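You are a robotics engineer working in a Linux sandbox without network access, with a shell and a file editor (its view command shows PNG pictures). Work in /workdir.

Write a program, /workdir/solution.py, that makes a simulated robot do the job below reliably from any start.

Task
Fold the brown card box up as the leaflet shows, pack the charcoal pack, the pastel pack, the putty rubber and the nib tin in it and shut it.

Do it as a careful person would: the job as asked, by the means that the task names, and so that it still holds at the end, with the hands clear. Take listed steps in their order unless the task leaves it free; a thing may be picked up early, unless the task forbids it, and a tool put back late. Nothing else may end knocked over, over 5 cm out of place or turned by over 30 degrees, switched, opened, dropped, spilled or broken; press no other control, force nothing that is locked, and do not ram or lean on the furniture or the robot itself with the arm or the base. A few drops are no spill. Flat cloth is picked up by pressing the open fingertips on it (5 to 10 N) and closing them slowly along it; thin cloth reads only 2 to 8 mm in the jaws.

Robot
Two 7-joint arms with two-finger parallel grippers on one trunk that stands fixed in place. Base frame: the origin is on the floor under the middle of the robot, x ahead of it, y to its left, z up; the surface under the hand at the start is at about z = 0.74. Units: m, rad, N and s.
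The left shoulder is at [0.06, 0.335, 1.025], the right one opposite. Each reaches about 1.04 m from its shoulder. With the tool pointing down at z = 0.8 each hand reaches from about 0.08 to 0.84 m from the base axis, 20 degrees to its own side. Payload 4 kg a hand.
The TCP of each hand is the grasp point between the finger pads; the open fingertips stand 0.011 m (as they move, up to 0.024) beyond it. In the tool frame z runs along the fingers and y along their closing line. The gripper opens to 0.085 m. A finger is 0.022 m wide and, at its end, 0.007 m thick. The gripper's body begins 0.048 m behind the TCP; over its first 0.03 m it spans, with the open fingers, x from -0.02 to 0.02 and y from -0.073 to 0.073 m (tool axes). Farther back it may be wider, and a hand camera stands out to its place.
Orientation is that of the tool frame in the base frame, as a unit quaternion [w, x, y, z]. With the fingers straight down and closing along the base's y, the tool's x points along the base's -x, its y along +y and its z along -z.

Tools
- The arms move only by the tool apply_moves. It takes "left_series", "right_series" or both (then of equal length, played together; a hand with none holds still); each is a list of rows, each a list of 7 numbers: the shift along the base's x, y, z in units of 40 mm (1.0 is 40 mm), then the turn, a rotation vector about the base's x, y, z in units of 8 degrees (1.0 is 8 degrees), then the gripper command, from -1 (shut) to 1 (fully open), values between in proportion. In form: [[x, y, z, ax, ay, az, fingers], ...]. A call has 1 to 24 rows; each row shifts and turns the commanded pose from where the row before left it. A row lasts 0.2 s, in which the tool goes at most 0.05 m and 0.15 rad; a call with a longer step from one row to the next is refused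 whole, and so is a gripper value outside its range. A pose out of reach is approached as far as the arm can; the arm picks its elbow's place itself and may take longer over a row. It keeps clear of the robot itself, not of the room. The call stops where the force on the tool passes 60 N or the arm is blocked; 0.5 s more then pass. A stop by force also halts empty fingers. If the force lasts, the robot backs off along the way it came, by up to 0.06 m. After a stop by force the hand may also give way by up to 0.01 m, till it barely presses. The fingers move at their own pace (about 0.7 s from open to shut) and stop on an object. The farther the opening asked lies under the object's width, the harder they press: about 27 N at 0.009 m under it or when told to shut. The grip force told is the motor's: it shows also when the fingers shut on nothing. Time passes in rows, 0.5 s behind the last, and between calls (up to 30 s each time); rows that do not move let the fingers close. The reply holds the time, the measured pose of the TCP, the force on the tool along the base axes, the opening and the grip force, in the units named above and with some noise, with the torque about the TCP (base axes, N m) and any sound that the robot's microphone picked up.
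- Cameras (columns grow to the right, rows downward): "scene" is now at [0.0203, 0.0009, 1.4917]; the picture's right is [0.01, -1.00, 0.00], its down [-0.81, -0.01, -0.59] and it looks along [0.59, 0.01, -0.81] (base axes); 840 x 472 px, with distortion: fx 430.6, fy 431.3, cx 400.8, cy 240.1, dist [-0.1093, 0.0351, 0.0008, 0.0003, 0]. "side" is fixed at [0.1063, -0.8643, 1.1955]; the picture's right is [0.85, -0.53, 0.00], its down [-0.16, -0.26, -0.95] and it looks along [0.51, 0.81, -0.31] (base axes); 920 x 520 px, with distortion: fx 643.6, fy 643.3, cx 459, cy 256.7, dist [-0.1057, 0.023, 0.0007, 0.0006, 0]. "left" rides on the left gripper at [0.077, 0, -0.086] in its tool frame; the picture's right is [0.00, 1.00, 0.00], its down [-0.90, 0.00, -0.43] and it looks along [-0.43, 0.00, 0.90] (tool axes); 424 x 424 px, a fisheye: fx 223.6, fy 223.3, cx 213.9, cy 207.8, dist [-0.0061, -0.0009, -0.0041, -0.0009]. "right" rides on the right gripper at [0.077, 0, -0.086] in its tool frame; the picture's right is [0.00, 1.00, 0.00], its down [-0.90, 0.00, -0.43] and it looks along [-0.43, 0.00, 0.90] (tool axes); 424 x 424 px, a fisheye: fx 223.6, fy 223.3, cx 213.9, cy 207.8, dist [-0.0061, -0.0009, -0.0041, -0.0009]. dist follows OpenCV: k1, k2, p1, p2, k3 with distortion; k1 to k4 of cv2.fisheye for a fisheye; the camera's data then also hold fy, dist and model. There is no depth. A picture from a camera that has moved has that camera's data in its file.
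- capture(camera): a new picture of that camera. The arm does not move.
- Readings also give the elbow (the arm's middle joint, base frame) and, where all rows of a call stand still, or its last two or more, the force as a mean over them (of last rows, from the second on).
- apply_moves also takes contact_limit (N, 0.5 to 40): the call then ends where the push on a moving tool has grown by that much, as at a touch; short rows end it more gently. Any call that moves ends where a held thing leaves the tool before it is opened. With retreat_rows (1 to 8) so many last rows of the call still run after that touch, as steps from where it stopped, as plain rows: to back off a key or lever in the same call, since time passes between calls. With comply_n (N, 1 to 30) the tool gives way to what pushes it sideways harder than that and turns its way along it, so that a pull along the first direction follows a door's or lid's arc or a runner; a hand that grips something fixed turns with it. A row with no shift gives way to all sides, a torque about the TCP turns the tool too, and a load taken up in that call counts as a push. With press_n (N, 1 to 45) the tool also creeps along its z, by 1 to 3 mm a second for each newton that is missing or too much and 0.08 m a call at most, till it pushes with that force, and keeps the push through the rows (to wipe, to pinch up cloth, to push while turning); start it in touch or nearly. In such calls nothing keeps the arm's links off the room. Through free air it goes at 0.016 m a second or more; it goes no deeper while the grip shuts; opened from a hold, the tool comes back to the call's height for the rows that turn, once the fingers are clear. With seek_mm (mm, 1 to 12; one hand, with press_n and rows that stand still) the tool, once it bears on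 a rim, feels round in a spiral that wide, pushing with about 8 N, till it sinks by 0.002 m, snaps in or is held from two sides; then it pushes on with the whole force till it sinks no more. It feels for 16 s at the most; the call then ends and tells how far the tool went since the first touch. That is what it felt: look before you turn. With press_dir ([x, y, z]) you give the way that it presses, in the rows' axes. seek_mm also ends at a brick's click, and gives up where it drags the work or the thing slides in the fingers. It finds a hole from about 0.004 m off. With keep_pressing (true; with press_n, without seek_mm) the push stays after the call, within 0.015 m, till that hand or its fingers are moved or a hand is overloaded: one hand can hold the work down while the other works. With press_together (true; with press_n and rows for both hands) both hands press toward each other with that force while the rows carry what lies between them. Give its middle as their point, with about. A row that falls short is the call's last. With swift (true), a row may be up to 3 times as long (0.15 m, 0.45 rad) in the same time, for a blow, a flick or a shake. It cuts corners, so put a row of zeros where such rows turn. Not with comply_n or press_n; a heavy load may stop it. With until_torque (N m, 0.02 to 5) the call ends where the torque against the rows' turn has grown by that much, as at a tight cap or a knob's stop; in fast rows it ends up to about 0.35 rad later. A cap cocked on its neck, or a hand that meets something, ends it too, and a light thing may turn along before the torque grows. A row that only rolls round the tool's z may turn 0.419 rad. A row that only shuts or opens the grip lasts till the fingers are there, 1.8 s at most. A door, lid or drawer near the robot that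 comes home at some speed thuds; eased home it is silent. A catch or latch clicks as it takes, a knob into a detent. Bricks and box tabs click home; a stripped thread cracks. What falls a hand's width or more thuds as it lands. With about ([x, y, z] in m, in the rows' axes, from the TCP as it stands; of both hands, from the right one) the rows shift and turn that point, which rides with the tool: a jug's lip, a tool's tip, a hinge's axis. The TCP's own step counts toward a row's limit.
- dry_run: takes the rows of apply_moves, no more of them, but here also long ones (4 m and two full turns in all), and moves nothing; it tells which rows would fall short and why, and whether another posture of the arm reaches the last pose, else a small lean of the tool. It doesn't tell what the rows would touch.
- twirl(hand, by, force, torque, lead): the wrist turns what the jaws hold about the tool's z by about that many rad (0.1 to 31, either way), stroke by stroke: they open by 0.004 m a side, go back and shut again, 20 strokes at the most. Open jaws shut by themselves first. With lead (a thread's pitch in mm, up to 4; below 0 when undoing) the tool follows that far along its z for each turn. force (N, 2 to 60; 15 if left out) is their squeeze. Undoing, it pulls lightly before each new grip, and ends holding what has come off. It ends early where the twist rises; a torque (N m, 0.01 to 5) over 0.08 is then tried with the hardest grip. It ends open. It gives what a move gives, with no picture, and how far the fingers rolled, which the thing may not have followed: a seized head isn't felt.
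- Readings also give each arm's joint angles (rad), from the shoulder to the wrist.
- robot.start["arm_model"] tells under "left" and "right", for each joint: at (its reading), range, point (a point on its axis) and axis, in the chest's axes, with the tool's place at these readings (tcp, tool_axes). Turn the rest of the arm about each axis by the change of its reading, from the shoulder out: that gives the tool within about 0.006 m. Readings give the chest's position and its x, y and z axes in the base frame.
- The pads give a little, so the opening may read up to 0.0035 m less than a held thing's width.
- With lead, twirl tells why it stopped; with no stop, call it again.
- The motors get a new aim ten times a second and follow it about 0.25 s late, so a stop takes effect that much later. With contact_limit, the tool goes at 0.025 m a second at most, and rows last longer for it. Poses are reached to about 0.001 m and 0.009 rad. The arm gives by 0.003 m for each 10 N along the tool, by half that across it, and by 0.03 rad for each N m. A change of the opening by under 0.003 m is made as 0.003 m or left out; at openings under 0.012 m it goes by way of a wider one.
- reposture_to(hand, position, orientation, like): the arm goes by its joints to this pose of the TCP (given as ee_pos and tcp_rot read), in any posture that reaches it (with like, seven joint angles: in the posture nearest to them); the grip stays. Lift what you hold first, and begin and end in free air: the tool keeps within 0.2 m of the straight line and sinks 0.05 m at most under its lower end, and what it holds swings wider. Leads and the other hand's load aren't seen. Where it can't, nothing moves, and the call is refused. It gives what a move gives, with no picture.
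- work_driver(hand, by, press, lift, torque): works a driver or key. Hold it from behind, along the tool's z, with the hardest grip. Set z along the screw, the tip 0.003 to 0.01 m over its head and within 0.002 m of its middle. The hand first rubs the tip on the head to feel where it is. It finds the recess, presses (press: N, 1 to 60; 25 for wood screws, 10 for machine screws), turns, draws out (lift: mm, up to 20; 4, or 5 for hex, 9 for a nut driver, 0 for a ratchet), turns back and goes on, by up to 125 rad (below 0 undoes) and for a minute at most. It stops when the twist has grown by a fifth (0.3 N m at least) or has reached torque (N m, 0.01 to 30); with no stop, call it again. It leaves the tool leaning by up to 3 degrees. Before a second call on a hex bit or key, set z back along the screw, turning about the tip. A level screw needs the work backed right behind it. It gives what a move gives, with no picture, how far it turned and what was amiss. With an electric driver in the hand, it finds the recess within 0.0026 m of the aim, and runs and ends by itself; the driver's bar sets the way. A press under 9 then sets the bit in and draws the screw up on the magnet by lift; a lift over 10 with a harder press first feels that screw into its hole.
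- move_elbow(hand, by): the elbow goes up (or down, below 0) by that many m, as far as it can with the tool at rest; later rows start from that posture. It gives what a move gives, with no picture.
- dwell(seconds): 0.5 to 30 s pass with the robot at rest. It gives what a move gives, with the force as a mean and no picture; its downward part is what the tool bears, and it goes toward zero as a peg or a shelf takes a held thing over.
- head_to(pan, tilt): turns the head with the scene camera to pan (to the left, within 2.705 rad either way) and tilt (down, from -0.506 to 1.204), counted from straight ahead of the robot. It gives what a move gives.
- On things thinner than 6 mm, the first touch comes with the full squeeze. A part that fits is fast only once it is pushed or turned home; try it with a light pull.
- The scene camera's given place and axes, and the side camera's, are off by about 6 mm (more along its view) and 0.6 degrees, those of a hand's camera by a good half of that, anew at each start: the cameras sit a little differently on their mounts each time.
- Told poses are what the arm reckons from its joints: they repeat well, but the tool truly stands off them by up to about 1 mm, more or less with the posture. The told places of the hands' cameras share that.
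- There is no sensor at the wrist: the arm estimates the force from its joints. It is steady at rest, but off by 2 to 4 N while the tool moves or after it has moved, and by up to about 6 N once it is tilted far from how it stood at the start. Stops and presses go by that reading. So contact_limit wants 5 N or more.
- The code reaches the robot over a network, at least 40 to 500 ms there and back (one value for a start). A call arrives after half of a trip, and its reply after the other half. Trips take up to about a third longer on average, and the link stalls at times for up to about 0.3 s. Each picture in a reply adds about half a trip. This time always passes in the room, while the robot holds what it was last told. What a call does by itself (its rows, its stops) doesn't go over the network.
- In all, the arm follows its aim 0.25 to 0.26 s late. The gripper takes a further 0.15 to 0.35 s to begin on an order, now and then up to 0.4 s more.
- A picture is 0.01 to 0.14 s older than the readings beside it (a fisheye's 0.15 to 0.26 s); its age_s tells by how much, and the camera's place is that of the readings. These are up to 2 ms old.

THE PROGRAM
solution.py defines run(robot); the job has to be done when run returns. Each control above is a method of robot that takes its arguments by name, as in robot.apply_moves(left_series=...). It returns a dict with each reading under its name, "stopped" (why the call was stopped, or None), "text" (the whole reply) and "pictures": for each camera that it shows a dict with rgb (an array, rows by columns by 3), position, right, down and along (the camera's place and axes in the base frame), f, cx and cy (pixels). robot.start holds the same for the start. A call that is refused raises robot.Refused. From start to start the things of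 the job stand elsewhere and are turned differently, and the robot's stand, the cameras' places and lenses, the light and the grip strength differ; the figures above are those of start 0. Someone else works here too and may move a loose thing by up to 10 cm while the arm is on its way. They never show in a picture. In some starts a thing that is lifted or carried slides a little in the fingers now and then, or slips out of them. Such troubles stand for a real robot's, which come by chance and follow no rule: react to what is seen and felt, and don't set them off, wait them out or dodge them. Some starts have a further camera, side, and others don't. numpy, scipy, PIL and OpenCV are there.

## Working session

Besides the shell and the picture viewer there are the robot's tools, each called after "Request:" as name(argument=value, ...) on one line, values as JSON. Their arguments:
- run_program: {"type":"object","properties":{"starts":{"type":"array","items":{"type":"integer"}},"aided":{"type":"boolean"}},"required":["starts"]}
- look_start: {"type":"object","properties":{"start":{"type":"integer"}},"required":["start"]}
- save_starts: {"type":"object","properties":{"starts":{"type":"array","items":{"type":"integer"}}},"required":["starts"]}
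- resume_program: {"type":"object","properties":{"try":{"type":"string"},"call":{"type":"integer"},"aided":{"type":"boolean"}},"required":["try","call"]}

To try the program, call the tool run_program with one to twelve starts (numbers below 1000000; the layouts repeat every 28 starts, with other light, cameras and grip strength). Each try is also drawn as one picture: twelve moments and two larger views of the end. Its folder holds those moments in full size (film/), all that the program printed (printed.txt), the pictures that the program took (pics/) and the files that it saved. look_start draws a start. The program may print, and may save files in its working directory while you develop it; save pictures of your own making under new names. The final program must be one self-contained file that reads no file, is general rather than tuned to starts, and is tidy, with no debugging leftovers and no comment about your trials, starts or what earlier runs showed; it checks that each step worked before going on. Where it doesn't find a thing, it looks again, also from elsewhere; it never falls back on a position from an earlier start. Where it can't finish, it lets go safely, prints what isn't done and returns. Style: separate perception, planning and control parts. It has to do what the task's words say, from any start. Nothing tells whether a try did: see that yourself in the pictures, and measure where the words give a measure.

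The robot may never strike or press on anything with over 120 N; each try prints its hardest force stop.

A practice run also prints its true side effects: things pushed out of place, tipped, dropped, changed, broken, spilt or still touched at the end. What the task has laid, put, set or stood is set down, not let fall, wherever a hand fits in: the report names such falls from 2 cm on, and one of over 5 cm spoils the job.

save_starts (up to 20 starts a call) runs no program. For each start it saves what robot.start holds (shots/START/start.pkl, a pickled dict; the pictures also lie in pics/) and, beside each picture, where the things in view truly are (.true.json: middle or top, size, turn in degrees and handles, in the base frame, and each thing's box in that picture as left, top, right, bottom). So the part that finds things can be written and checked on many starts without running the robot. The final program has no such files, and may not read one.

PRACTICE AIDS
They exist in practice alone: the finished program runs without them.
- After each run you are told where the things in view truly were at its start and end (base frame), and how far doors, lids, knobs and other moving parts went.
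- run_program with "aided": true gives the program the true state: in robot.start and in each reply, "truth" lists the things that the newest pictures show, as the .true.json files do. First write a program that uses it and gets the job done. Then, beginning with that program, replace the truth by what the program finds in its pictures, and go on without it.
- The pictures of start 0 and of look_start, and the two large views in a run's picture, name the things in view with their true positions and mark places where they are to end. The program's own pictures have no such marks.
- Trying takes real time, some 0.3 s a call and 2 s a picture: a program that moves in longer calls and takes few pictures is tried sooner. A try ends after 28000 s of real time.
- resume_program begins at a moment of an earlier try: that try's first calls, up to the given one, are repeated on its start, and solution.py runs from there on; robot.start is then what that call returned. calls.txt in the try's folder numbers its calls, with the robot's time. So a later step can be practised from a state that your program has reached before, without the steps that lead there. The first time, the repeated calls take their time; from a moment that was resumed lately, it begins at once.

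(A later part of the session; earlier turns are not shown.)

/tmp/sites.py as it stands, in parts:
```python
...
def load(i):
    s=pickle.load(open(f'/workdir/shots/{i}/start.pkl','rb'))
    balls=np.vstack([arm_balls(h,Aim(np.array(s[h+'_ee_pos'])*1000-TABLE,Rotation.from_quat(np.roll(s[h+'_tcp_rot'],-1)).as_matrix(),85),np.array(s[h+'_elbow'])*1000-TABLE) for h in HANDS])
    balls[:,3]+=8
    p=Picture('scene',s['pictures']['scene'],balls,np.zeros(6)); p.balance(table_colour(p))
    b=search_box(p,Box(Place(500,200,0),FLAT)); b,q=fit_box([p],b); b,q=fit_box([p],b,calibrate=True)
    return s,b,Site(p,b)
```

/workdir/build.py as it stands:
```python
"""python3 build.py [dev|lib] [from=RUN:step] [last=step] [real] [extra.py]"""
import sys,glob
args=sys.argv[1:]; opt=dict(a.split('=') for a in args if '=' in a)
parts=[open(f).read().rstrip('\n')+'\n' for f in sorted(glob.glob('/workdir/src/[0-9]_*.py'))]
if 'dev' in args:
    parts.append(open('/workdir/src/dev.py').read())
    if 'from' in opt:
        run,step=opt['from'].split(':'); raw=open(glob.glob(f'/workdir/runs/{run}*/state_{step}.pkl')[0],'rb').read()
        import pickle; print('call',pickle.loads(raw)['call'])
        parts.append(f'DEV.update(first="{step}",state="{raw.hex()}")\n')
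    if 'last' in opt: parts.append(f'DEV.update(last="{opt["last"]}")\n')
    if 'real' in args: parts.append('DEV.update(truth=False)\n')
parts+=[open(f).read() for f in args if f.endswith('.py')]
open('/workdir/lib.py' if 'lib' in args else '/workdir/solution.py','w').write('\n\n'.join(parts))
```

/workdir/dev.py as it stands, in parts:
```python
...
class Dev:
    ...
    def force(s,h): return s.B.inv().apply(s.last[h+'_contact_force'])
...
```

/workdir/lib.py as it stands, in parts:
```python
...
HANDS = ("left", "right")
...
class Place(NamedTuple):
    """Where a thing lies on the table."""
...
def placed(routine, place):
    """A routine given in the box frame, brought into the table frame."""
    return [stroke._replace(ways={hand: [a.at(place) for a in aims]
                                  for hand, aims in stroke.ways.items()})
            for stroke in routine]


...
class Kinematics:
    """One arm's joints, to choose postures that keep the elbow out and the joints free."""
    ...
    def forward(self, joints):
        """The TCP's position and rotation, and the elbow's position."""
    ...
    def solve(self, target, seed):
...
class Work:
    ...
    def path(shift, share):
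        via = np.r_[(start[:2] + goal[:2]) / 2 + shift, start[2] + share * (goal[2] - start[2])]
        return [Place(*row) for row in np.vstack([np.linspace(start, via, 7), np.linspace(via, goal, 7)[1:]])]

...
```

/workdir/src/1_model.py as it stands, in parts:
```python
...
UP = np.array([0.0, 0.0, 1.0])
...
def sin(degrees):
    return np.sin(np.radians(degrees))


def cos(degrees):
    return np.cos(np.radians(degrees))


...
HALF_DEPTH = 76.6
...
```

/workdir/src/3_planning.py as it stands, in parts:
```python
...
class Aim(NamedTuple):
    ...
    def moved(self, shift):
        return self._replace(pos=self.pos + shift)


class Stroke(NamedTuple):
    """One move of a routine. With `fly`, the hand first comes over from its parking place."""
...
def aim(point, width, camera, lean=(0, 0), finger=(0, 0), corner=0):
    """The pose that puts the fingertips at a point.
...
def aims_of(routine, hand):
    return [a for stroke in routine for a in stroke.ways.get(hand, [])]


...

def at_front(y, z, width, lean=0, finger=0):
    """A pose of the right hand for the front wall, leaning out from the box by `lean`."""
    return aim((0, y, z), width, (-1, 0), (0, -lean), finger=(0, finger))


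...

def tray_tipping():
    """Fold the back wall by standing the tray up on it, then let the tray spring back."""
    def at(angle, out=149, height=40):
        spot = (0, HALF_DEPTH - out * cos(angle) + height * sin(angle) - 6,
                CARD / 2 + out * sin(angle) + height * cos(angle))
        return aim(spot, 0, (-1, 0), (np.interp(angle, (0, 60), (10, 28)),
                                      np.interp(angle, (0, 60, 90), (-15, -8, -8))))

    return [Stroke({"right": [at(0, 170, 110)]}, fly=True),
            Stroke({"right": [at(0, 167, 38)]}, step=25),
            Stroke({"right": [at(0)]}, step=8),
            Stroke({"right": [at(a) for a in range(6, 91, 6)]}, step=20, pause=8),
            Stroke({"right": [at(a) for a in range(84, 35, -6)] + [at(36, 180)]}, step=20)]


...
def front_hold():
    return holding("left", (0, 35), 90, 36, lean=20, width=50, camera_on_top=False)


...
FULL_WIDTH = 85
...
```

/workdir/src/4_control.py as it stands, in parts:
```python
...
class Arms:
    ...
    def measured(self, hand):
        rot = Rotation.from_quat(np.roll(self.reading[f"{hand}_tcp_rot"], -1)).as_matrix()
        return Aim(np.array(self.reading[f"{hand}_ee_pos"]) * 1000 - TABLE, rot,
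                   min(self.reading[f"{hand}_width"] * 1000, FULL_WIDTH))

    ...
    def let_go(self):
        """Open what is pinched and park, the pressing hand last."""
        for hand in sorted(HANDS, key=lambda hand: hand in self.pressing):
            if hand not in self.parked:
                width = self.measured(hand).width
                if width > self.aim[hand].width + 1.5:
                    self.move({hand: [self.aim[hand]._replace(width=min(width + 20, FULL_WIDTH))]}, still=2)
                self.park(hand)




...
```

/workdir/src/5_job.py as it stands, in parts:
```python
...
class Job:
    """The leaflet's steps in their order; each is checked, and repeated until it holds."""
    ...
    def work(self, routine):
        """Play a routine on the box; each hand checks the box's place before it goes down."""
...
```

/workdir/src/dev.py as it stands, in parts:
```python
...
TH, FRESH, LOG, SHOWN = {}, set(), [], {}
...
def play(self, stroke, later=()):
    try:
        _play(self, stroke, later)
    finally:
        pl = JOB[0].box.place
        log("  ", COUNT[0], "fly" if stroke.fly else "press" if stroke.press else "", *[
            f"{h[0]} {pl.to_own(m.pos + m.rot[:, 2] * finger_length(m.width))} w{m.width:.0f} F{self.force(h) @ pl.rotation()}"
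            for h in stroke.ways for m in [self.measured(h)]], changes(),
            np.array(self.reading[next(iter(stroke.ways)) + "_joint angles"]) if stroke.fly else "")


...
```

```bash
cd /workdir && python3 - <<'EOF'
import re
s=open('src/3_planning.py').read()
a=s.index('def at_front('); b=s.index('def tray_tipping')
new='''def at_front(y, z, width, lean=0, finger=0, x=45):
    """A pose of the right hand for the front wall, leaning out from the box by `lean`."""
    return aim((x, y, z), width, (1, 0), (0, -lean), finger=(0, finger))


def front_curling():
    """Lift the end of the inner wall by friction, so that a finger fits under it."""
    def edge(out, z, lean=7):
        return at_front(-HALF_DEPTH - out, z, 60, lean, -1, x=0)

    arc = [edge(47 + 40 * cos(a), 47 * sin(a) - 2) for a in range(8, 73, 8)]
    return [Stroke({"right": [edge(109, 110)]}, fly=True),
            Stroke({"right": [edge(109, 10)]}, step=30),
            Stroke({"right": [edge(109, -2), edge(87, -2)]}, step=8, still=1, limit=35),
            Stroke({"right": arc}, step=8, limit=30),
            Stroke({"right": [edge(90, 45, 10), edge(125, 40, 15)]}, step=30)]


def front_folding():
    """Raise the front wall, roll the inner wall over the ears and pinch the two together."""
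    ramp = [at_front(-HALF_DEPTH - out, z, 0, lean) for out, z, lean in (
        (85, 8, 40), (76, 18, 38), (66, 38, 30), (49, 58, 15), (26, 70, 5), (0, 72, 5), (-18, 69, 8), (-28, 65, 10))]
    roll = [at_front(y, z, width, lean, 1) for y, z, width, lean in (
        (-47, 65, 46, 10), (-47, 63, 44, 30), (-46, 52, 37, 20), (-45, 42, 35, 10), (-45, 31, 34, 0))]
    pinch = [at_front(y, z, width, 0, 1) for y, z, width in (
        (-49, 23, 28), (-55, 19, 21), (-62, 16, 14), (-69, 14, 6))]
    return ([Stroke({"right": [at_front(-201, 40, 0, 30)]}, step=30, still=2),
            Stroke({"right": [at_front(-197, 6, 0, 40)]}, step=30),
            Stroke({"right": ramp}, step=10)]
            + [Stroke({"right": [pose]}, step=6, still=1, limit=20) for pose in roll]
            + [Stroke({"right": [pose]}, step=3, still=1, limit=30) for pose in pinch])


def tab_pressing():
    """The left hand leaves the floor and presses on the pinched wall until its tabs click home."""
    def top(z):
        return aim((-55, -71, z), 0, (0, 1), (-25, 0))

    rise = aims_of(front_hold(), "left")[0]
    return [Stroke({"left": [rise.moved(UP * -20), top(90).moved((0, 70, 0)), top(75)]}, step=25, still=1),
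            Stroke({"left": [top(60), top(46)]}, step=5, still=2, limit=40),
            Stroke({"left": [top(40)]}, step=3, still=2, limit=40),
            Stroke({"right": [at_front(-73, 14, 24)]}, still=2),
            Stroke({"right": [at_front(-73, 75, 24)]}, step=25),
            Stroke({"left": [top(75)]}, step=20)]


'''
open('src/3_planning.py','w').write(s[:a]+new+s[b:])
EOF
cat > /tmp/x1.py <<'EOF'
def lock_front(self):
    self.work(front_hold() + front_curling() + front_folding()+tab_pressing())
    print("\n".join(LOG[-30:]))
lock_front.__name__="lock_front"; Job.lock_front=lock_front
EOF
python3 build.py dev from=032_start9:lock_front last=lock_front /tmp/x1.py
```

```text
call 165
```

Request:
resume_program(try="032_start9", call=182, aided=true)

```text
start 9: the program ran to its end; ended at 498 s after 10 calls; force stops 0; side effects: none; picture: runs/036_start9/film.png
truly, at the start (base frame, m): brown card box middle [0.384, 0.215, 0.741], turned -66.0 degrees; charcoal pack middle [0.555, 0.027, 0.757], turned -18.0 degrees; brown card box inside top [0.386, 0.216, 0.743], turned -66.0 degrees; pastel pack middle [0.529, -0.038, 0.757], turned -21.0 degrees; putty rubber middle [0.503, -0.103, 0.756], turned -23.0 degrees; nib tin middle [0.477, -0.168, 0.757], turned -22.0 degrees; goods board middle [0.515, -0.073, 0.744], turned -22.0 degrees; brown card box back wall middle [0.476, 0.256, 0.741], turned to -0.0 degrees (shut 90.0, open 0.0); brown card box right back ear middle [0.522, 0.151, 0.741], turned to 0.0 degrees (shut 90.0, open 0.0); brown card box lid middle [0.563, 0.294, 0.741], turned to 0.0 degrees (shut 90.0, open 0.0); brown card box right lid wing middle [0.608, 0.2, 0.741], turned to 0.0 degrees (shut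 90.0, open 0.0); brown card box right side middle [0.431, 0.11, 0.741], turned to 0.0 degrees (shut 90.0, open 0.0); brown card box left back ear middle [0.429, 0.361, 0.741], turned to 0.0 degrees (shut 90.0, open 0.0); brown card box left lid wing middle [0.523, 0.392, 0.741], turned to 0.0 degrees (shut 90.0, open 0.0); brown card box left side middle [0.337, 0.321, 0.741], turned to 0.0 degrees (shut 90.0, open 0.0); brown card box lid flap middle [0.645, 0.331, 0.741], turned to 0.0 degrees (shut 90.0, open 0.0)
truly, at the end (base frame, m): brown card box middle [0.37, 0.251, 0.742], turned 0.0 degrees; charcoal pack middle [0.555, 0.027, 0.757], turned -18.0 degrees; brown card box inside top [0.37, 0.253, 0.743], turned 0.0 degrees; pastel pack middle [0.529, -0.038, 0.757], turned -21.0 degrees; putty rubber middle [0.503, -0.103, 0.756], turned -23.0 degrees; nib tin middle [0.477, -0.168, 0.757], turned -22.0 degrees; brown card box right back ear middle [0.437, 0.322, 0.767], turned to 94.0 degrees (shut 90.0, open 0.0); brown card box lid middle [0.371, 0.446, 0.741], turned to 0.1 degrees (shut 90.0, open 0.0); brown card box back wall middle [0.371, 0.351, 0.742], turned to -0.2 degrees (shut 90.0, open 0.0); brown card box left back ear middle [0.304, 0.323, 0.767], turned to 93.7 degrees (shut 90.0, open 0.0); brown card box right lid wing middle [0.475, 0.449, 0.742], turned to 0.0 degrees (shut 90.0, open 0.0); brown card box lid flap middle [0.371, 0.537, 0.742], turned to 0.0 degrees (shut 90.0, open 0.0); brown card box right side middle [0.464, 0.251, 0.765], turned to 86.2 degrees (shut 90.0, open 0.0); brown card box left lid wing middle [0.266, 0.449, 0.742], turned to 0.4 degrees (shut 90.0, open 0.0); brown card box left side middle [0.277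, 0.251, 0.765], turned to 86.4 degrees (shut 90.0, open 0.0); brown card box right front ear middle [0.434, 0.18, 0.767], turned to 94.6 degrees (shut 90.0, open 0.0)
truly, parts that move: brown card box back wall turns from 90 (shut) to 0 (open) degrees: -0 at the start, -0.2 to -0 on the way, -0.2 at the end; brown card box right back ear turns from 90 (shut) to 0 (open) degrees: 0 at the start, 0 to 94 on the way, 94 at the end; brown card box lid turns from 90 (shut) to 0 (open) degrees: 0 at the start, 0 to 0.1 on the way, 0.1 at the end; brown card box right lid wing turns from 90 (shut) to 0 (open) degrees: 0 at the start, 0 to 0 on the way, 0 at the end; brown card box right side turns from 90 (shut) to 0 (open) degrees: 0 at the start, 0 to 86.2 on the way, 86.2 at the end; brown card box left back ear turns from 90 (shut) to 0 (open) degrees: 0 at the start, 0 to 93.7 on the way, 93.7 at the end; brown card box left lid wing turns from 90 (shut) to 0 (open) degrees: 0 at the start, 0 to 0.4 on the way, 0.4 at the end; brown card box left side turns from 90 (shut) to 0 (open) degrees: 0 at the start, 0 to 86.4 on the way, 86.4 at the end
Not done: the left hand is 93 mm off its aim and feels 3 N.
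```

```bash
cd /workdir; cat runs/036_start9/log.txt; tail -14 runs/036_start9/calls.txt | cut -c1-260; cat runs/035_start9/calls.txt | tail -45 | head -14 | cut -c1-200
```

```text
look 6 [370.5 251.2  -0.1]  err [ 86.   25.3 -90.7] {} LS=86 LBE=94 LFE=94 RS=86 RBE=94 RFE=95
# lock_front 6
   9 fly l [  1.2  43.3 202.6] w50 F[-1.5  2.  -0.1]  [-0.7  1.6 -2.5  2.   1.   2.   3.1]
179 470.2 s capture
180 475.2 s reposture_to
181 477.5 s apply_moves
182 477.7 s capture
183 480.3 s apply_moves
184 482.1 s apply_moves
185 482.3 s capture
186 484.8 s reposture_to
187 486.7 s apply_moves
188 486.9 s capture
189 489.0 s apply_moves
190 491.5 s reposture_to
191 494.2 s apply_moves
192 497.5 s apply_moves
176 466.6 s apply_moves
177 467.9 s apply_moves
178 470.0 s apply_moves
179 470.2 s capture
180 475.2 s reposture_to
181 477.5 s apply_moves
182 477.7 s capture
183 479.5 s apply_moves
184 481.4 s apply_moves
185 481.6 s capture
186 483.3 s reposture_to
187 485.3 s apply_moves
188 485.5 s capture
189 487.8 s apply_moves
```

```bash
cd /workdir && python3 build.py lib && cat > /tmp/t3.py <<'EOF'
import sys; sys.path.insert(0,'/workdir')
from lib import *
import pickle,time
np.set_printoptions(suppress=True,precision=2,linewidth=200)
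st=pickle.load(open('/workdir/shots/9/start.pkl','rb'))
K={h:Kinematics(st,h) for h in HANDS}
print(K['left'].low,K['left'].high)
R=placed(front_hold() + front_curling() + front_folding()+tab_pressing(),Place(370,251,0))
for h in HANDS:
  aims=aims_of(R,h)
  picks = np.unique(np.linspace(0, len(aims) - 1, 7).astype(int))
  for roll in (2.1,0,-2.1):
    j=np.array([-0.4, 0.8, -1.1, 1.5, 0.7, 1.3, roll])
    for i in picks:
        j,c=K[h].solve(aims[i],j); print(h,roll,i,j,round(c,3),K[h].forward(j)[2])
EOF
python3 /tmp/t3.py
```

```text
[-3.05 -2.2  -3.05  0.03 -3.05 -2.04 -3.05] [3.05 2.2  3.05 2.53 3.05 2.04 3.05]
left 2.1 0 [-0.67  1.78 -2.41  2.25  1.2   2.02  3.03] 0.472 [372.77 599.42 202.58]
left 2.1 1 [-0.68  1.97 -2.22  2.38  1.45  2.02  3.03] 1.135 [352.23 588.44 126.91]
left 2.1 3 [-0.67  1.82 -2.38  2.28  1.25  2.02  3.03] 0.551 [369.38 597.71 185.95]
left 2.1 4 [-0.45  0.75 -1.61  2.51  1.32  1.14  2.65] 1.009 [308.85 464.65 596.57]
left 2.1 6 [ 0.02  1.01 -1.5   2.51  1.48  1.43  2.2 ] 0.388 [413.42 333.62 513.45]
left 2.1 7 [ 0.05  1.1  -1.5   2.51  1.52  1.5   2.16] 0.467 [432.44 322.31 480.79]
left 2.1 9 [-0.01  0.92 -1.51  2.51  1.44  1.35  2.24] 0.302 [390.54 345.55 545.03]
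left 0 0 [-0.85  0.49 -0.83  2.18  0.01  0.64 -1.51] 0.005 [182.52 480.55 658.33]
left 0 1 [-0.64  0.72 -0.58  2.27  0.08  0.31 -1.47] 0.018 [275.77 498.76 604.32]
left 0 3 [-0.8   0.53 -0.77  2.21  0.02  0.57 -1.5 ] 0.008 [200.75 484.02 650.39]
left 0 4 [-0.18  0.16 -0.78  2.51  0.91  0.4  -2.97] 1.199 [121.47 348.6  700.88]
left 0 6 [ 1.47  0.42  0.74  2.51  0.27  0.1  -2.65] 0.701 [ 85.06 155.9  667.33]
left 0 7 [ 1.42  0.48  0.7   2.51  0.23  0.05 -2.63] 0.805 [ 95.53 135.28 656.39]
left 0 9 [ 1.53  0.36  0.81  2.51  0.3   0.15 -2.66] 0.583 [ 73.62 177.93 677.18]
left -2.1 0 [-0.85  0.49 -0.83  2.18  0.01  0.64 -1.51] 0.005 [182.52 480.52 658.34]
left -2.1 1 [-0.64  0.72 -0.58  2.27  0.08  0.31 -1.47] 0.018 [275.77 498.75 604.33]
left -2.1 3 [-0.8   0.53 -0.77  2.21  0.02  0.57 -1.5 ] 0.008 [200.75 484.02 650.39]
left -2.1 4 [-0.18  0.16 -0.78  2.51  0.91  0.4  -2.97] 1.199 [121.47 348.6  700.88]
left -2.1 6 [ 1.47  0.42  0.74  2.51  0.27  0.1  -2.65] 0.701 [ 85.06 155.9  667.33]
left -2.1 7 [ 1.42  0.48  0.7   2.51  0.23  0.05 -2.63] 0.805 [ 95.53 135.28 656.39]
left -2.1 9 [ 1.53  0.36  0.81  2.51  0.3   0.15 -2.66] 0.583 [ 73.62 177.93 677.18]
right 2.1 0 [ 0.3   0.92 -1.11  1.58  0.87  1.09 -1.58] 0.026 [ 378.42 -240.85  545.51]
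right 2.1 5 [ 0.29  1.42 -1.5   1.58  1.45  1.38 -1.86] 0.031 [ 460.87 -222.32  355.66]
right 2.1 11 [ 0.34  1.35 -1.49  1.5   1.37  1.38 -1.82] 0.035 [ 449.63 -204.66  383.74]
right 2.1 17 [-0.22  1.65 -1.53  1.96  1.8   0.87 -1.79] 0.001 [ 467.09 -434.73  259.89]
right 2.1 23 [ 0.44  1.3  -1.43  1.2   1.27  1.4  -1.61] 0.046 [ 430.5  -168.56  403.  ]
right 2.1 29 [ 0.54  1.38 -1.42  1.05  1.33  1.53 -1.58] 0.059 [ 418.58 -126.13  369.28]
right 2.1 35 [ 0.52  1.3  -1.41  1.06  1.26  1.56 -1.56] 0.056 [ 415.01 -137.09  403.33]
right 0 0 [ 0.24  1.08 -1.37  1.57  1.09  1.27 -1.73] 0.024 [ 420.24 -251.67  488.34]
right 0 5 [ 0.29  1.42 -1.5   1.58  1.45  1.38 -1.86] 0.031 [ 460.91 -222.26  355.32]
right 0 11 [ 0.34  1.35 -1.49  1.5   1.37  1.39 -1.83] 0.035 [ 449.69 -204.66  383.51]
right 0 17 [-0.22  1.65 -1.53  1.96  1.8   0.87 -1.79] 0.001 [ 467.09 -434.73  259.94]
right 0 23 [ 0.44  1.3  -1.43  1.2   1.27  1.4  -1.61] 0.046 [ 430.49 -168.56  403.01]
right 0 29 [ 0.54  1.38 -1.42  1.05  1.33  1.53 -1.58] 0.059 [ 418.58 -126.13  369.29]
right 0 35 [ 0.52  1.3  -1.41  1.06  1.26  1.56 -1.56] 0.056 [ 415.   -137.09  403.34]
right -2.1 0 [ 0.24  1.13 -1.44  1.57  1.15  1.33 -1.76] 0.024 [ 429.79 -252.24  470.69]
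right -2.1 5 [ 0.29  1.42 -1.5   1.58  1.45  1.38 -1.86] 0.031 [ 460.93 -222.26  355.23]
right -2.1 11 [ 0.34  1.35 -1.49  1.5   1.37  1.39 -1.83] 0.035 [ 449.71 -204.66  383.45]
right -2.1 17 [-0.22  1.65 -1.53  1.96  1.8   0.87 -1.79] 0.001 [ 467.09 -434.73  259.95]
right -2.1 23 [ 0.44  1.3  -1.43  1.2   1.27  1.4  -1.61] 0.046 [ 430.49 -168.56  403.01]
right -2.1 29 [ 0.54  1.38 -1.42  1.05  1.33  1.53 -1.58] 0.059 [ 418.58 -126.13  369.29]
right -2.1 35 [ 0.52  1.3  -1.41  1.06  1.26  1.56 -1.56] 0.056 [ 415.   -137.09  403.34]
```

```bash
cd /workdir && sed -i 's/return aim((-55, -71, z), 0, (0, 1), (-25, 0))/return aim((-58, -72, z), 0, (0, 1), (-18, 12))/' src/3_planning.py && python3 build.py lib && python3 /tmp/t3.py | grep "left 0" && python3 build.py dev from=032_start9:lock_front last=lock_front /tmp/x1.py
```

```text
left 0 0 [-0.85  0.49 -0.83  2.18  0.01  0.64 -1.51] 0.005 [182.52 480.55 658.33]
left 0 1 [-0.64  0.72 -0.58  2.27  0.08  0.31 -1.47] 0.018 [275.77 498.76 604.32]
left 0 3 [-0.8   0.53 -0.77  2.21  0.02  0.57 -1.5 ] 0.008 [200.75 484.02 650.39]
left 0 4 [-0.94  0.42 -1.3   2.51  0.9   0.36 -2.63] 0.682 [148.07 469.18 672.29]
left 0 6 [ 0.21  0.3  -0.32  2.51  0.64  0.08 -2.67] 0.757 [182.22 309.72 687.1 ]
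left 0 7 [ 0.33  0.35 -0.18  2.51  0.61  0.02 -2.63] 0.922 [198.47 288.86 680.17]
left 0 9 [ 0.06  0.26 -0.49  2.51  0.65  0.13 -2.69] 0.578 [164.78 329.46 692.51]
call 165
```

Request:
resume_program(try="032_start9", call=182, aided=true)

```text
start 9: the program ran to its end; ended at 569 s after 39 calls; force stops 0; side effects: none; picture: runs/037_start9/film.png
truly, at the start (base frame, m): brown card box middle [0.384, 0.215, 0.741], turned -66.0 degrees; charcoal pack middle [0.555, 0.027, 0.757], turned -18.0 degrees; brown card box inside top [0.386, 0.216, 0.743], turned -66.0 degrees; pastel pack middle [0.529, -0.038, 0.757], turned -21.0 degrees; putty rubber middle [0.503, -0.103, 0.756], turned -23.0 degrees; nib tin middle [0.477, -0.168, 0.757], turned -22.0 degrees; goods board middle [0.515, -0.073, 0.744], turned -22.0 degrees; brown card box back wall middle [0.476, 0.256, 0.741], turned to -0.0 degrees (shut 90.0, open 0.0); brown card box right back ear middle [0.522, 0.151, 0.741], turned to 0.0 degrees (shut 90.0, open 0.0); brown card box lid middle [0.563, 0.294, 0.741], turned to 0.0 degrees (shut 90.0, open 0.0); brown card box right lid wing middle [0.608, 0.2, 0.741], turned to 0.0 degrees (shut 90.0, open 0.0); brown card box right side middle [0.431, 0.11, 0.741], turned to 0.0 degrees (shut 90.0, open 0.0); brown card box left back ear middle [0.429, 0.361, 0.741], turned to 0.0 degrees (shut 90.0, open 0.0); brown card box left lid wing middle [0.523, 0.392, 0.741], turned to 0.0 degrees (shut 90.0, open 0.0); brown card box left side middle [0.337, 0.321, 0.741], turned to 0.0 degrees (shut 90.0, open 0.0); brown card box lid flap middle [0.645, 0.331, 0.741], turned to 0.0 degrees (shut 90.0, open 0.0)
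truly, at the end (base frame, m): brown card box middle [0.378, 0.183, 0.742], turned -5.0 degrees; charcoal pack middle [0.555, 0.027, 0.757], turned -18.0 degrees; brown card box inside top [0.378, 0.184, 0.743], turned -5.0 degrees; pastel pack middle [0.529, -0.038, 0.757], turned -21.0 degrees; putty rubber middle [0.503, -0.103, 0.756], turned -23.0 degrees; nib tin middle [0.477, -0.168, 0.757], turned -22.0 degrees; brown card box lid middle [0.396, 0.377, 0.742], turned to -0.1 degrees (shut 90.0, open 0.0); brown card box lid flap middle [0.404, 0.467, 0.742], turned to 0.4 degrees (shut 90.0, open 0.0); brown card box right lid wing middle [0.5, 0.371, 0.742], turned to 0.3 degrees (shut 90.0, open 0.0); brown card box left lid wing middle [0.291, 0.39, 0.742], turned to 0.4 degrees (shut 90.0, open 0.0); brown card box back wall middle [0.387, 0.283, 0.742], turned to 0.1 degrees (shut 90.0, open 0.0); brown card box right back ear middle [0.451, 0.248, 0.767], turned to 93.4 degrees (shut 90.0, open 0.0); brown card box left back ear middle [0.318, 0.26, 0.767], turned to 93.4 degrees (shut 90.0, open 0.0); brown card box right side middle [0.471, 0.174, 0.765], turned to 86.0 degrees (shut 90.0, open 0.0); brown card box left side middle [0.285, 0.191, 0.765], turned to 86.4 degrees (shut 90.0, open 0.0); brown card box inner wall middle [0.37, 0.097, 0.794], turned to 72.3 degrees (shut 90.0, open 0.0)
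truly, parts that move: brown card box back wall turns from 90 (shut) to 0 (open) degrees: -0 at the start, -0.2 to 0.1 on the way, 0.1 at the end; brown card box right back ear turns from 90 (shut) to 0 (open) degrees: 0 at the start, 0 to 94 on the way, 93.4 at the end; brown card box lid turns from 90 (shut) to 0 (open) degrees: 0 at the start, -0.1 to 0.1 on the way, -0.1 at the end; brown card box right lid wing turns from 90 (shut) to 0 (open) degrees: 0 at the start, 0 to 0.3 on the way, 0.3 at the end; brown card box right side turns from 90 (shut) to 0 (open) degrees: 0 at the start, 0 to 87.9 on the way, 86 at the end; brown card box left back ear turns from 90 (shut) to 0 (open) degrees: 0 at the start, 0 to 93.7 on the way, 93.4 at the end; brown card box left lid wing turns from 90 (shut) to 0 (open) degrees: 0 at the start, 0 to 0.4 on the way, 0.4 at the end; brown card box left side turns from 90 (shut) to 0 (open) degrees: 0 at the start, 0 to 87.9 on the way, 86.4 at the end
Not done: the left hand is 87 mm off its aim and feels 2 N.
```

```bash
cd /workdir && cat runs/037_start9/log.txt
```

```text
look 6 [370.5 251.2  -0.1]  err [ 85.9  25.3 -90.6] {} LS=86 LBE=94 LFE=94 RS=86 RBE=94 RFE=95
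# lock_front 6
   9 fly l [  0.2  34.6 110. ] w50 F[-0.8  0.7  0. ]  [-1.   0.7 -1.2  2.2  0.4  0.7 -2. ]
glance 11 [370.4 251.2  -0.2]  err [ 0.4 -1.7 -0.4] {} 
   12  l [-0.3 34.3 12.3] w50 F[-1.   0.2  1.6]  
   13 press l [ 0.6 34.5  6.4] w53 F[-3.3  0.7 36.4]  
   15 fly r [  -0.7 -156.1  113.8] w61 F[-0.9 -0.2  0.6]  [ 0.3  0.9 -1.1  1.6  0.8  1.1 -1.6]
glance 17 [370.6 251.2  -0.2]  err [-0.   1.8 -0.5] {} 
   18  r [  -0.5 -156.7   13.8] w61 F[-0.7  0.4 -0.3]  
   19  r [   0.7 -142.4    4.5] w64 F[ -2.8 -13.2   9.5]  
   20  r [   0.5 -109.3   49.5] w62 F[ 0.1 -4.5  5.1] WT=17 IW=60 
   21  r [   0.3 -172.5   48.2] w61 F[-1.1  0.3 -0.5] WT=5 IW=28 
   22  r [  45.5 -200.8   39.7] w0 F[-0.6  1.8 -0.6]  
   23  r [  45.5 -197.3    6.3] w0 F[ 0.2  0.3 -0.8]  
   24  r [ 45.5 -48.4  66.2] w0 F[-0.6 -1.9  2.7] FW=91 WT=17 IW=54 
   25  r [ 44.6 -68.   63.9] w47 F[0.5 1.9 3.7] IW=56 
   26  r [ 45.  -64.3  55.2] w44 F[-0.5  1.7  3.9]  
   27  r [ 44.8 -61.4  48.7] w38 F[-1.8  1.7  2.7] FW=89 IW=76 
   28  r [ 45.1 -60.8  41.6] w35 F[0.2 1.4 3.7] FW=91 IW=94 
   29  r [ 44.6 -60.9  32.9] w35 F[-0.2  0.9  3.5] IW=112 
   30  r [ 44.9 -62.4  25.7] w28 F[-1.9 -1.   4.9] IW=126 LFE=90 RFE=90 
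   31  r [ 44.8 -65.1  23.2] w24 F[-1.8 -0.3  8.3] WT=23 IW=127 
   32  r [ 44.8 -67.1  22.3] w19 F[-1.9 -0.  10. ] WT=31 
   33  r [ 44.9 -70.1  19.3] w13 F[-2.   0.1  8.9] WT=46 IW=125 
   ! 34 stopped in row 3 (left hand): the held thing left the tool; the commanded pose is now the measured one 
   35  l [-38.5   9.5  89.5] w9 F[-0.5  2.  -1.2] WT=59 IW=120 RS=88 
   ! 39  thud
```

```bash
cd /workdir && tail -12 runs/037_start9/calls.txt; ls runs/037_start9 runs/037_start9/film
```

```text
210 546.8 s apply_moves
211 548.5 s apply_moves
212 550.0 s apply_moves
213 551.8 s apply_moves
214 553.1 s apply_moves
215 554.4 s apply_moves
216 556.0 s apply_moves
217 558.5 s apply_moves
218 560.8 s apply_moves
219 563.1 s apply_moves
220 565.2 s apply_moves
221 569.3 s apply_moves
runs/037_start9:
calls.txt
film
film.png
log.txt
pics
printed.txt
records.pkl
solution.py
state_lock_front.pkl

runs/037_start9/film:
00_477s.png
01_477s.png
02_482s.png
03_482s.png
04_502s.png
05_502s.png
06_522s.png
07_522s.png
08_550s.png
09_550s.png
10_569s.png
11_569s.png
```

View /workdir/runs/037_start9/film.png

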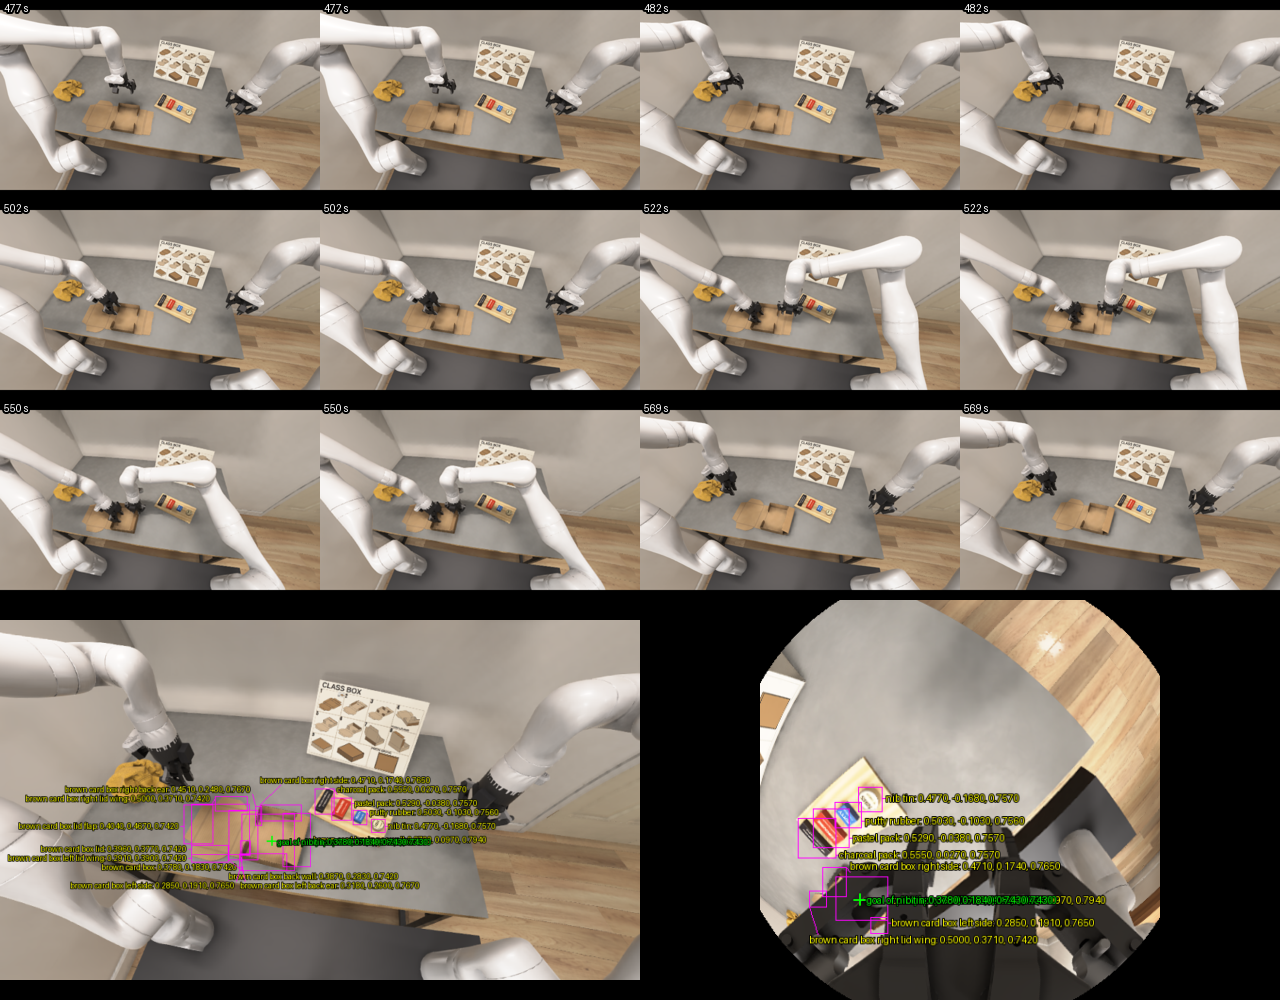

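```bash
cd /workdir
python3 - <<'EOF'
s=open('src/3_planning.py').read()
s=s.replace('finger=0, x=45):','finger=0, x=-45):').replace('return aim((x, y, z), width, (1, 0), (0, -lean), finger=(0, finger))','return aim((x, y, z), width, (-1, 0), (0, -lean), finger=(0, finger))')
s=s.replace('return aim((-58, -72, z), 0, (0, 1), (-18, 12))','return aim((58, -72, z), 0, (0, 1), (22, 8))')
s=s.replace('[Stroke({"right": [pose]}, step=3, still=1, limit=30) for pose in pinch])','[Stroke({"right": [pose]}, step=3, still=2, limit=30) for pose in pinch])')
open('src/3_planning.py','w').write(s)
s=open('src/4_control.py').read()
s=s.replace('min(width + 20, FULL_WIDTH)','min(width + 50, FULL_WIDTH)')
open('src/4_control.py','w').write(s)
EOF
python3 build.py lib && python3 /tmp/t3.py | grep " 0 " && python3 build.py dev from=032_start9:lock_front last=lock_front /tmp/x1.py
```

```text
left 2.1 0 [-0.67  1.78 -2.41  2.25  1.2   2.02  3.03] 0.472 [372.77 599.42 202.58]
left 0 0 [-0.85  0.49 -0.83  2.18  0.01  0.64 -1.51] 0.005 [182.52 480.55 658.33]
left 0 1 [-0.64  0.72 -0.58  2.27  0.08  0.31 -1.47] 0.018 [275.77 498.76 604.32]
left 0 3 [-0.8   0.53 -0.77  2.21  0.02  0.57 -1.5 ] 0.008 [200.75 484.02 650.39]
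left 0 4 [-0.43  0.88 -0.87  1.62  0.4   1.25 -2.13] 0.0 [348.05 470.   557.84]
left 0 6 [-0.37  1.08 -1.11  1.61  0.62  1.27 -2.45] 0.0 [400.05 470.   489.45]
left 0 7 [-0.36  1.1  -1.09  1.61  0.64  1.24 -2.45] 0.0 [404.89 470.   481.17]
left 0 9 [-0.37  1.05 -1.12  1.6   0.6   1.29 -2.45] 0.0 [394.89 470.   497.81]
left -2.1 0 [-0.85  0.49 -0.83  2.18  0.01  0.64 -1.51] 0.005 [182.52 480.52 658.34]
right 2.1 0 [ 0.24  1.13 -1.44  1.57  1.15  1.33  1.38] 0.024 [ 430.45 -252.31  469.4 ]
right 0 0 [ 0.23  1.14 -1.45  1.57  1.16  1.34  1.38] 0.024 [ 431.91 -252.35  466.45]
right 0 5 [ 0.29  1.42 -1.5   1.58  1.45  1.38  1.28] 0.031 [ 460.86 -222.39  355.82]
right 0 11 [ 0.34  1.35 -1.49  1.5   1.37  1.38  1.32] 0.035 [ 449.67 -204.78  383.73]
right 0 17 [-0.14  1.66 -1.52  2.2   2.05  0.98  0.97] 0.01 [ 473.77 -401.69  253.82]
right 0 23 [ 0.49  1.22 -1.37  1.42  1.23  1.31  1.29] 0.05 [ 412.65 -154.62  433.72]
right 0 29 [ 0.58  1.32 -1.37  1.28  1.27  1.45  1.32] 0.063 [ 404.68 -114.43  394.34]
right 0 35 [ 0.56  1.23 -1.37  1.29  1.19  1.48  1.34] 0.059 [ 398.99 -127.53  431.  ]
right -2.1 0 [ 1.6   1.29  1.76  1.66 -1.41  1.74 -3.03] 0.291 [ 59.46  76.34 394.78]
call 165
```

Request:
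resume_program(try="032_start9", call=182, aided=true)

```text
start 9: the program ran to its end; ended at 571 s after 42 calls; force stops 0; side effects: none; picture: runs/038_start9/film.png
truly, at the start (base frame, m): brown card box middle [0.384, 0.215, 0.741], turned -66.0 degrees; charcoal pack middle [0.555, 0.027, 0.757], turned -18.0 degrees; brown card box inside top [0.386, 0.216, 0.743], turned -66.0 degrees; pastel pack middle [0.529, -0.038, 0.757], turned -21.0 degrees; putty rubber middle [0.503, -0.103, 0.756], turned -23.0 degrees; nib tin middle [0.477, -0.168, 0.757], turned -22.0 degrees; goods board middle [0.515, -0.073, 0.744], turned -22.0 degrees; brown card box back wall middle [0.476, 0.256, 0.741], turned to -0.0 degrees (shut 90.0, open 0.0); brown card box right back ear middle [0.522, 0.151, 0.741], turned to 0.0 degrees (shut 90.0, open 0.0); brown card box lid middle [0.563, 0.294, 0.741], turned to 0.0 degrees (shut 90.0, open 0.0); brown card box right lid wing middle [0.608, 0.2, 0.741], turned to 0.0 degrees (shut 90.0, open 0.0); brown card box right side middle [0.431, 0.11, 0.741], turned to 0.0 degrees (shut 90.0, open 0.0); brown card box left back ear middle [0.429, 0.361, 0.741], turned to 0.0 degrees (shut 90.0, open 0.0); brown card box left lid wing middle [0.523, 0.392, 0.741], turned to 0.0 degrees (shut 90.0, open 0.0); brown card box left side middle [0.337, 0.321, 0.741], turned to 0.0 degrees (shut 90.0, open 0.0); brown card box lid flap middle [0.645, 0.331, 0.741], turned to 0.0 degrees (shut 90.0, open 0.0)
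truly, at the end (base frame, m): brown card box middle [0.371, 0.251, 0.742], turned 0.0 degrees; charcoal pack middle [0.555, 0.027, 0.757], turned -18.0 degrees; brown card box inside top [0.371, 0.253, 0.743], turned 0.0 degrees; pastel pack middle [0.529, -0.038, 0.757], turned -21.0 degrees; putty rubber middle [0.503, -0.103, 0.756], turned -23.0 degrees; nib tin middle [0.477, -0.168, 0.757], turned -22.0 degrees; brown card box right back ear middle [0.438, 0.323, 0.767], turned to 94.0 degrees (shut 90.0, open 0.0); brown card box lid middle [0.371, 0.447, 0.741], turned to 0.0 degrees (shut 90.0, open 0.0); brown card box back wall middle [0.371, 0.352, 0.742], turned to -0.0 degrees (shut 90.0, open 0.0); brown card box left back ear middle [0.304, 0.323, 0.766], turned to 93.7 degrees (shut 90.0, open 0.0); brown card box right lid wing middle [0.476, 0.45, 0.742], turned to 0.0 degrees (shut 90.0, open 0.0); brown card box lid flap middle [0.371, 0.537, 0.742], turned to 0.0 degrees (shut 90.0, open 0.0); brown card box right side middle [0.464, 0.251, 0.765], turned to 86.2 degrees (shut 90.0, open 0.0); brown card box left lid wing middle [0.266, 0.45, 0.742], turned to 0.4 degrees (shut 90.0, open 0.0); brown card box left side middle [0.278, 0.252, 0.765], turned to 86.6 degrees (shut 90.0, open 0.0); brown card box inner wall middle [0.371, 0.168, 0.792], turned to 72.6 degrees (shut 90.0, open 0.0)
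truly, parts that move: brown card box back wall turns from 90 (shut) to 0 (open) degrees: -0 at the start, -0.2 to -0 on the way, -0 at the end; brown card box right back ear turns from 90 (shut) to 0 (open) degrees: 0 at the start, 0 to 94 on the way, 94 at the end; brown card box lid turns from 90 (shut) to 0 (open) degrees: 0 at the start, 0 to 0.1 on the way, 0 at the end; brown card box right lid wing turns from 90 (shut) to 0 (open) degrees: 0 at the start, 0 to 0 on the way, 0 at the end; brown card box right side turns from 90 (shut) to 0 (open) degrees: 0 at the start, 0 to 88.3 on the way, 86.2 at the end; brown card box left back ear turns from 90 (shut) to 0 (open) degrees: 0 at the start, 0 to 93.7 on the way, 93.7 at the end; brown card box left lid wing turns from 90 (shut) to 0 (open) degrees: 0 at the start, 0 to 0.4 on the way, 0.4 at the end; brown card box left side turns from 90 (shut) to 0 (open) degrees: 0 at the start, 0 to 88.3 on the way, 86.6 at the end
# lock_front 6
   9 fly l [ -0.5  34.7 110.4] w50 F[-1.3  0.9  0.6]  [-1.   0.7 -1.2  2.2  0.4  0.7 -2. ]
glance 11 [370.4 251.2  -0.2]  err [ 0.1 -1.7 -0.4] {} 
   12  l [-0.6 34.2 11.9] w50 F[-1.1  1.9  0.9]  
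   13 press l [ 0.7 34.9  6.6] w52 F[-2.4 -0.  34.4]  
   15 fly r [  -0.4 -156.   113.8] w61 F[-1.9 -0.2 -0.2]  [ 0.3  0.9 -1.2  1.6  0.9  1.1  1.5]
glance 17 [370.4 251.2  -0.2]  err [ 0.7  2.2 -0.4] {} 
   18  r [  -0.8 -156.1   13.6] w61 F[-0.2  0.9 -0.6]  
   19  r [   0.3 -142.6    4.8] w64 F[ -2.4 -13.7   9.5]  
   20  r [   0.3 -109.2   49.5] w62 F[-0.6 -5.7  6.1] WT=16 IW=62 
   21  r [  -0.2 -173.3   48.5] w61 F[-0.4  1.1  0.3] WT=4 IW=28 
   22  r [ -45.3 -201.6   40.2] w0 F[-1.   2.6 -0.1]  
   23  r [ -45.7 -197.3    6.5] w0 F[ 0.1  2.1 -1.2]  
   24  r [-45.4 -50.5  66.1] w0 F[-0.7 -2.   2.4] FW=91 WT=16 IW=54 
   25  r [-45.7 -68.8  63.5] w46 F[-0.9  0.7  2.3] IW=56 
   26  r [-45.9 -65.5  55.2] w44 F[0.4 2.3 4.5]  
   27  r [-45.8 -62.4  49. ] w37 F[0.2 1.8 3.9] FW=89 IW=76 
   28  r [-45.6 -61.7  41.1] w34 F[-0.9  1.1  3.5] FW=91 IW=97 
   29  r [-45.5 -61.9  32.9] w34 F[-0.3  0.3  3.8] IW=114 RFE=93 
   30  r [-45.5 -63.5  25.2] w27 F[-0.5 -2.   5.4] IW=128 LFE=90 RFE=90 
   31  r [-45.9 -65.   24.1] w24 F[-1.4 -1.1  8. ] WT=20 
   32  r [-45.7 -68.3  20.9] w18 F[-0.8 -0.3  8.5] WT=37 IW=125 
   33  r [-45.4 -71.9  17.4] w10 F[-0.4 -0.8  6.6] WT=57 IW=122 
   ! 34 stopped in row 3 (left hand): the held thing left the tool; the commanded pose is now the measured one 
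   35  l [ 57.7 -72.3  75. ] w0 F[-0.2  1.6 -0.6] WT=60 IW=120 RS=88 
   36  l [ 58.2 -72.5  53.6] w0 F[-1.6  0.4 18.6] LS=88 
   37  l [ 58.2 -72.6  53.2] w0 F[-3.6  2.2 32.5] WT=62 IW=117 
   38  r [-46.3 -73.7  16.8] w24 F[-0.6  0.5  1.2] WT=70 IW=108 
   39  r [-46.2 -73.4  78.2] w24 F[-0.7  0.1  0.2]  
   40  l [ 57.7 -71.9  73.9] w0 F[-1.  -0.  -1.6] FW=52 WT=38 IW=73 RS=86 
DONE 40 165
```

```bash
cd /workdir && python3 - <<'EOF'
s=open('src/3_planning.py').read()
s=s.replace('(-49, 23, 28), (-55, 19, 21), (-62, 16, 14), (-69, 14, 6))]','(-49, 23, 28), (-55, 21, 21), (-61, 20, 15))]')
a=s.index('    return [Stroke({"left": [rise.moved'); b=s.index('def tray_tipping')
s=s[:a]+'''    return [Stroke({"left": [rise.moved(UP * -20), top(90).moved((0, 70, 0)), top(75)]}, step=25, still=1),
            Stroke({"left": [top(60), top(43)]}, step=5, still=2, limit=40),
            Stroke({"right": [at_front(-70, 17, 6, 0, 1)]}, step=3, still=2, limit=30),
            Stroke({"right": [at_front(-70, 8, 6, 0, 1)]}, step=3, still=1, limit=30),
            Stroke({"left": [top(38)]}, step=3, still=1, limit=45),
            Stroke({"right": [at_front(-73, 14, 24)]}, still=2),
            Stroke({"right": [at_front(-73, 75, 24)]}, step=25),
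            Stroke({"left": [top(75)]}, step=20)]


'''+s[b:]
open('src/3_planning.py','w').write(s)
s=open('src/dev.py').read()
s=s.replace('for h in stroke.ways for m in [self.measured(h)]]','for h in HANDS if h in stroke.ways or np.linalg.norm(self.force(h)) > 6 and h not in self.pressing for m in [self.measured(h)]]')
open('src/dev.py','w').write(s)
EOF
sed -i 's/LOG\[-30:\]/LOG[-16:]/' /tmp/x1.py; python3 build.py dev from=032_start9:lock_front last=lock_front /tmp/x1.py
```

```text
call 165
```

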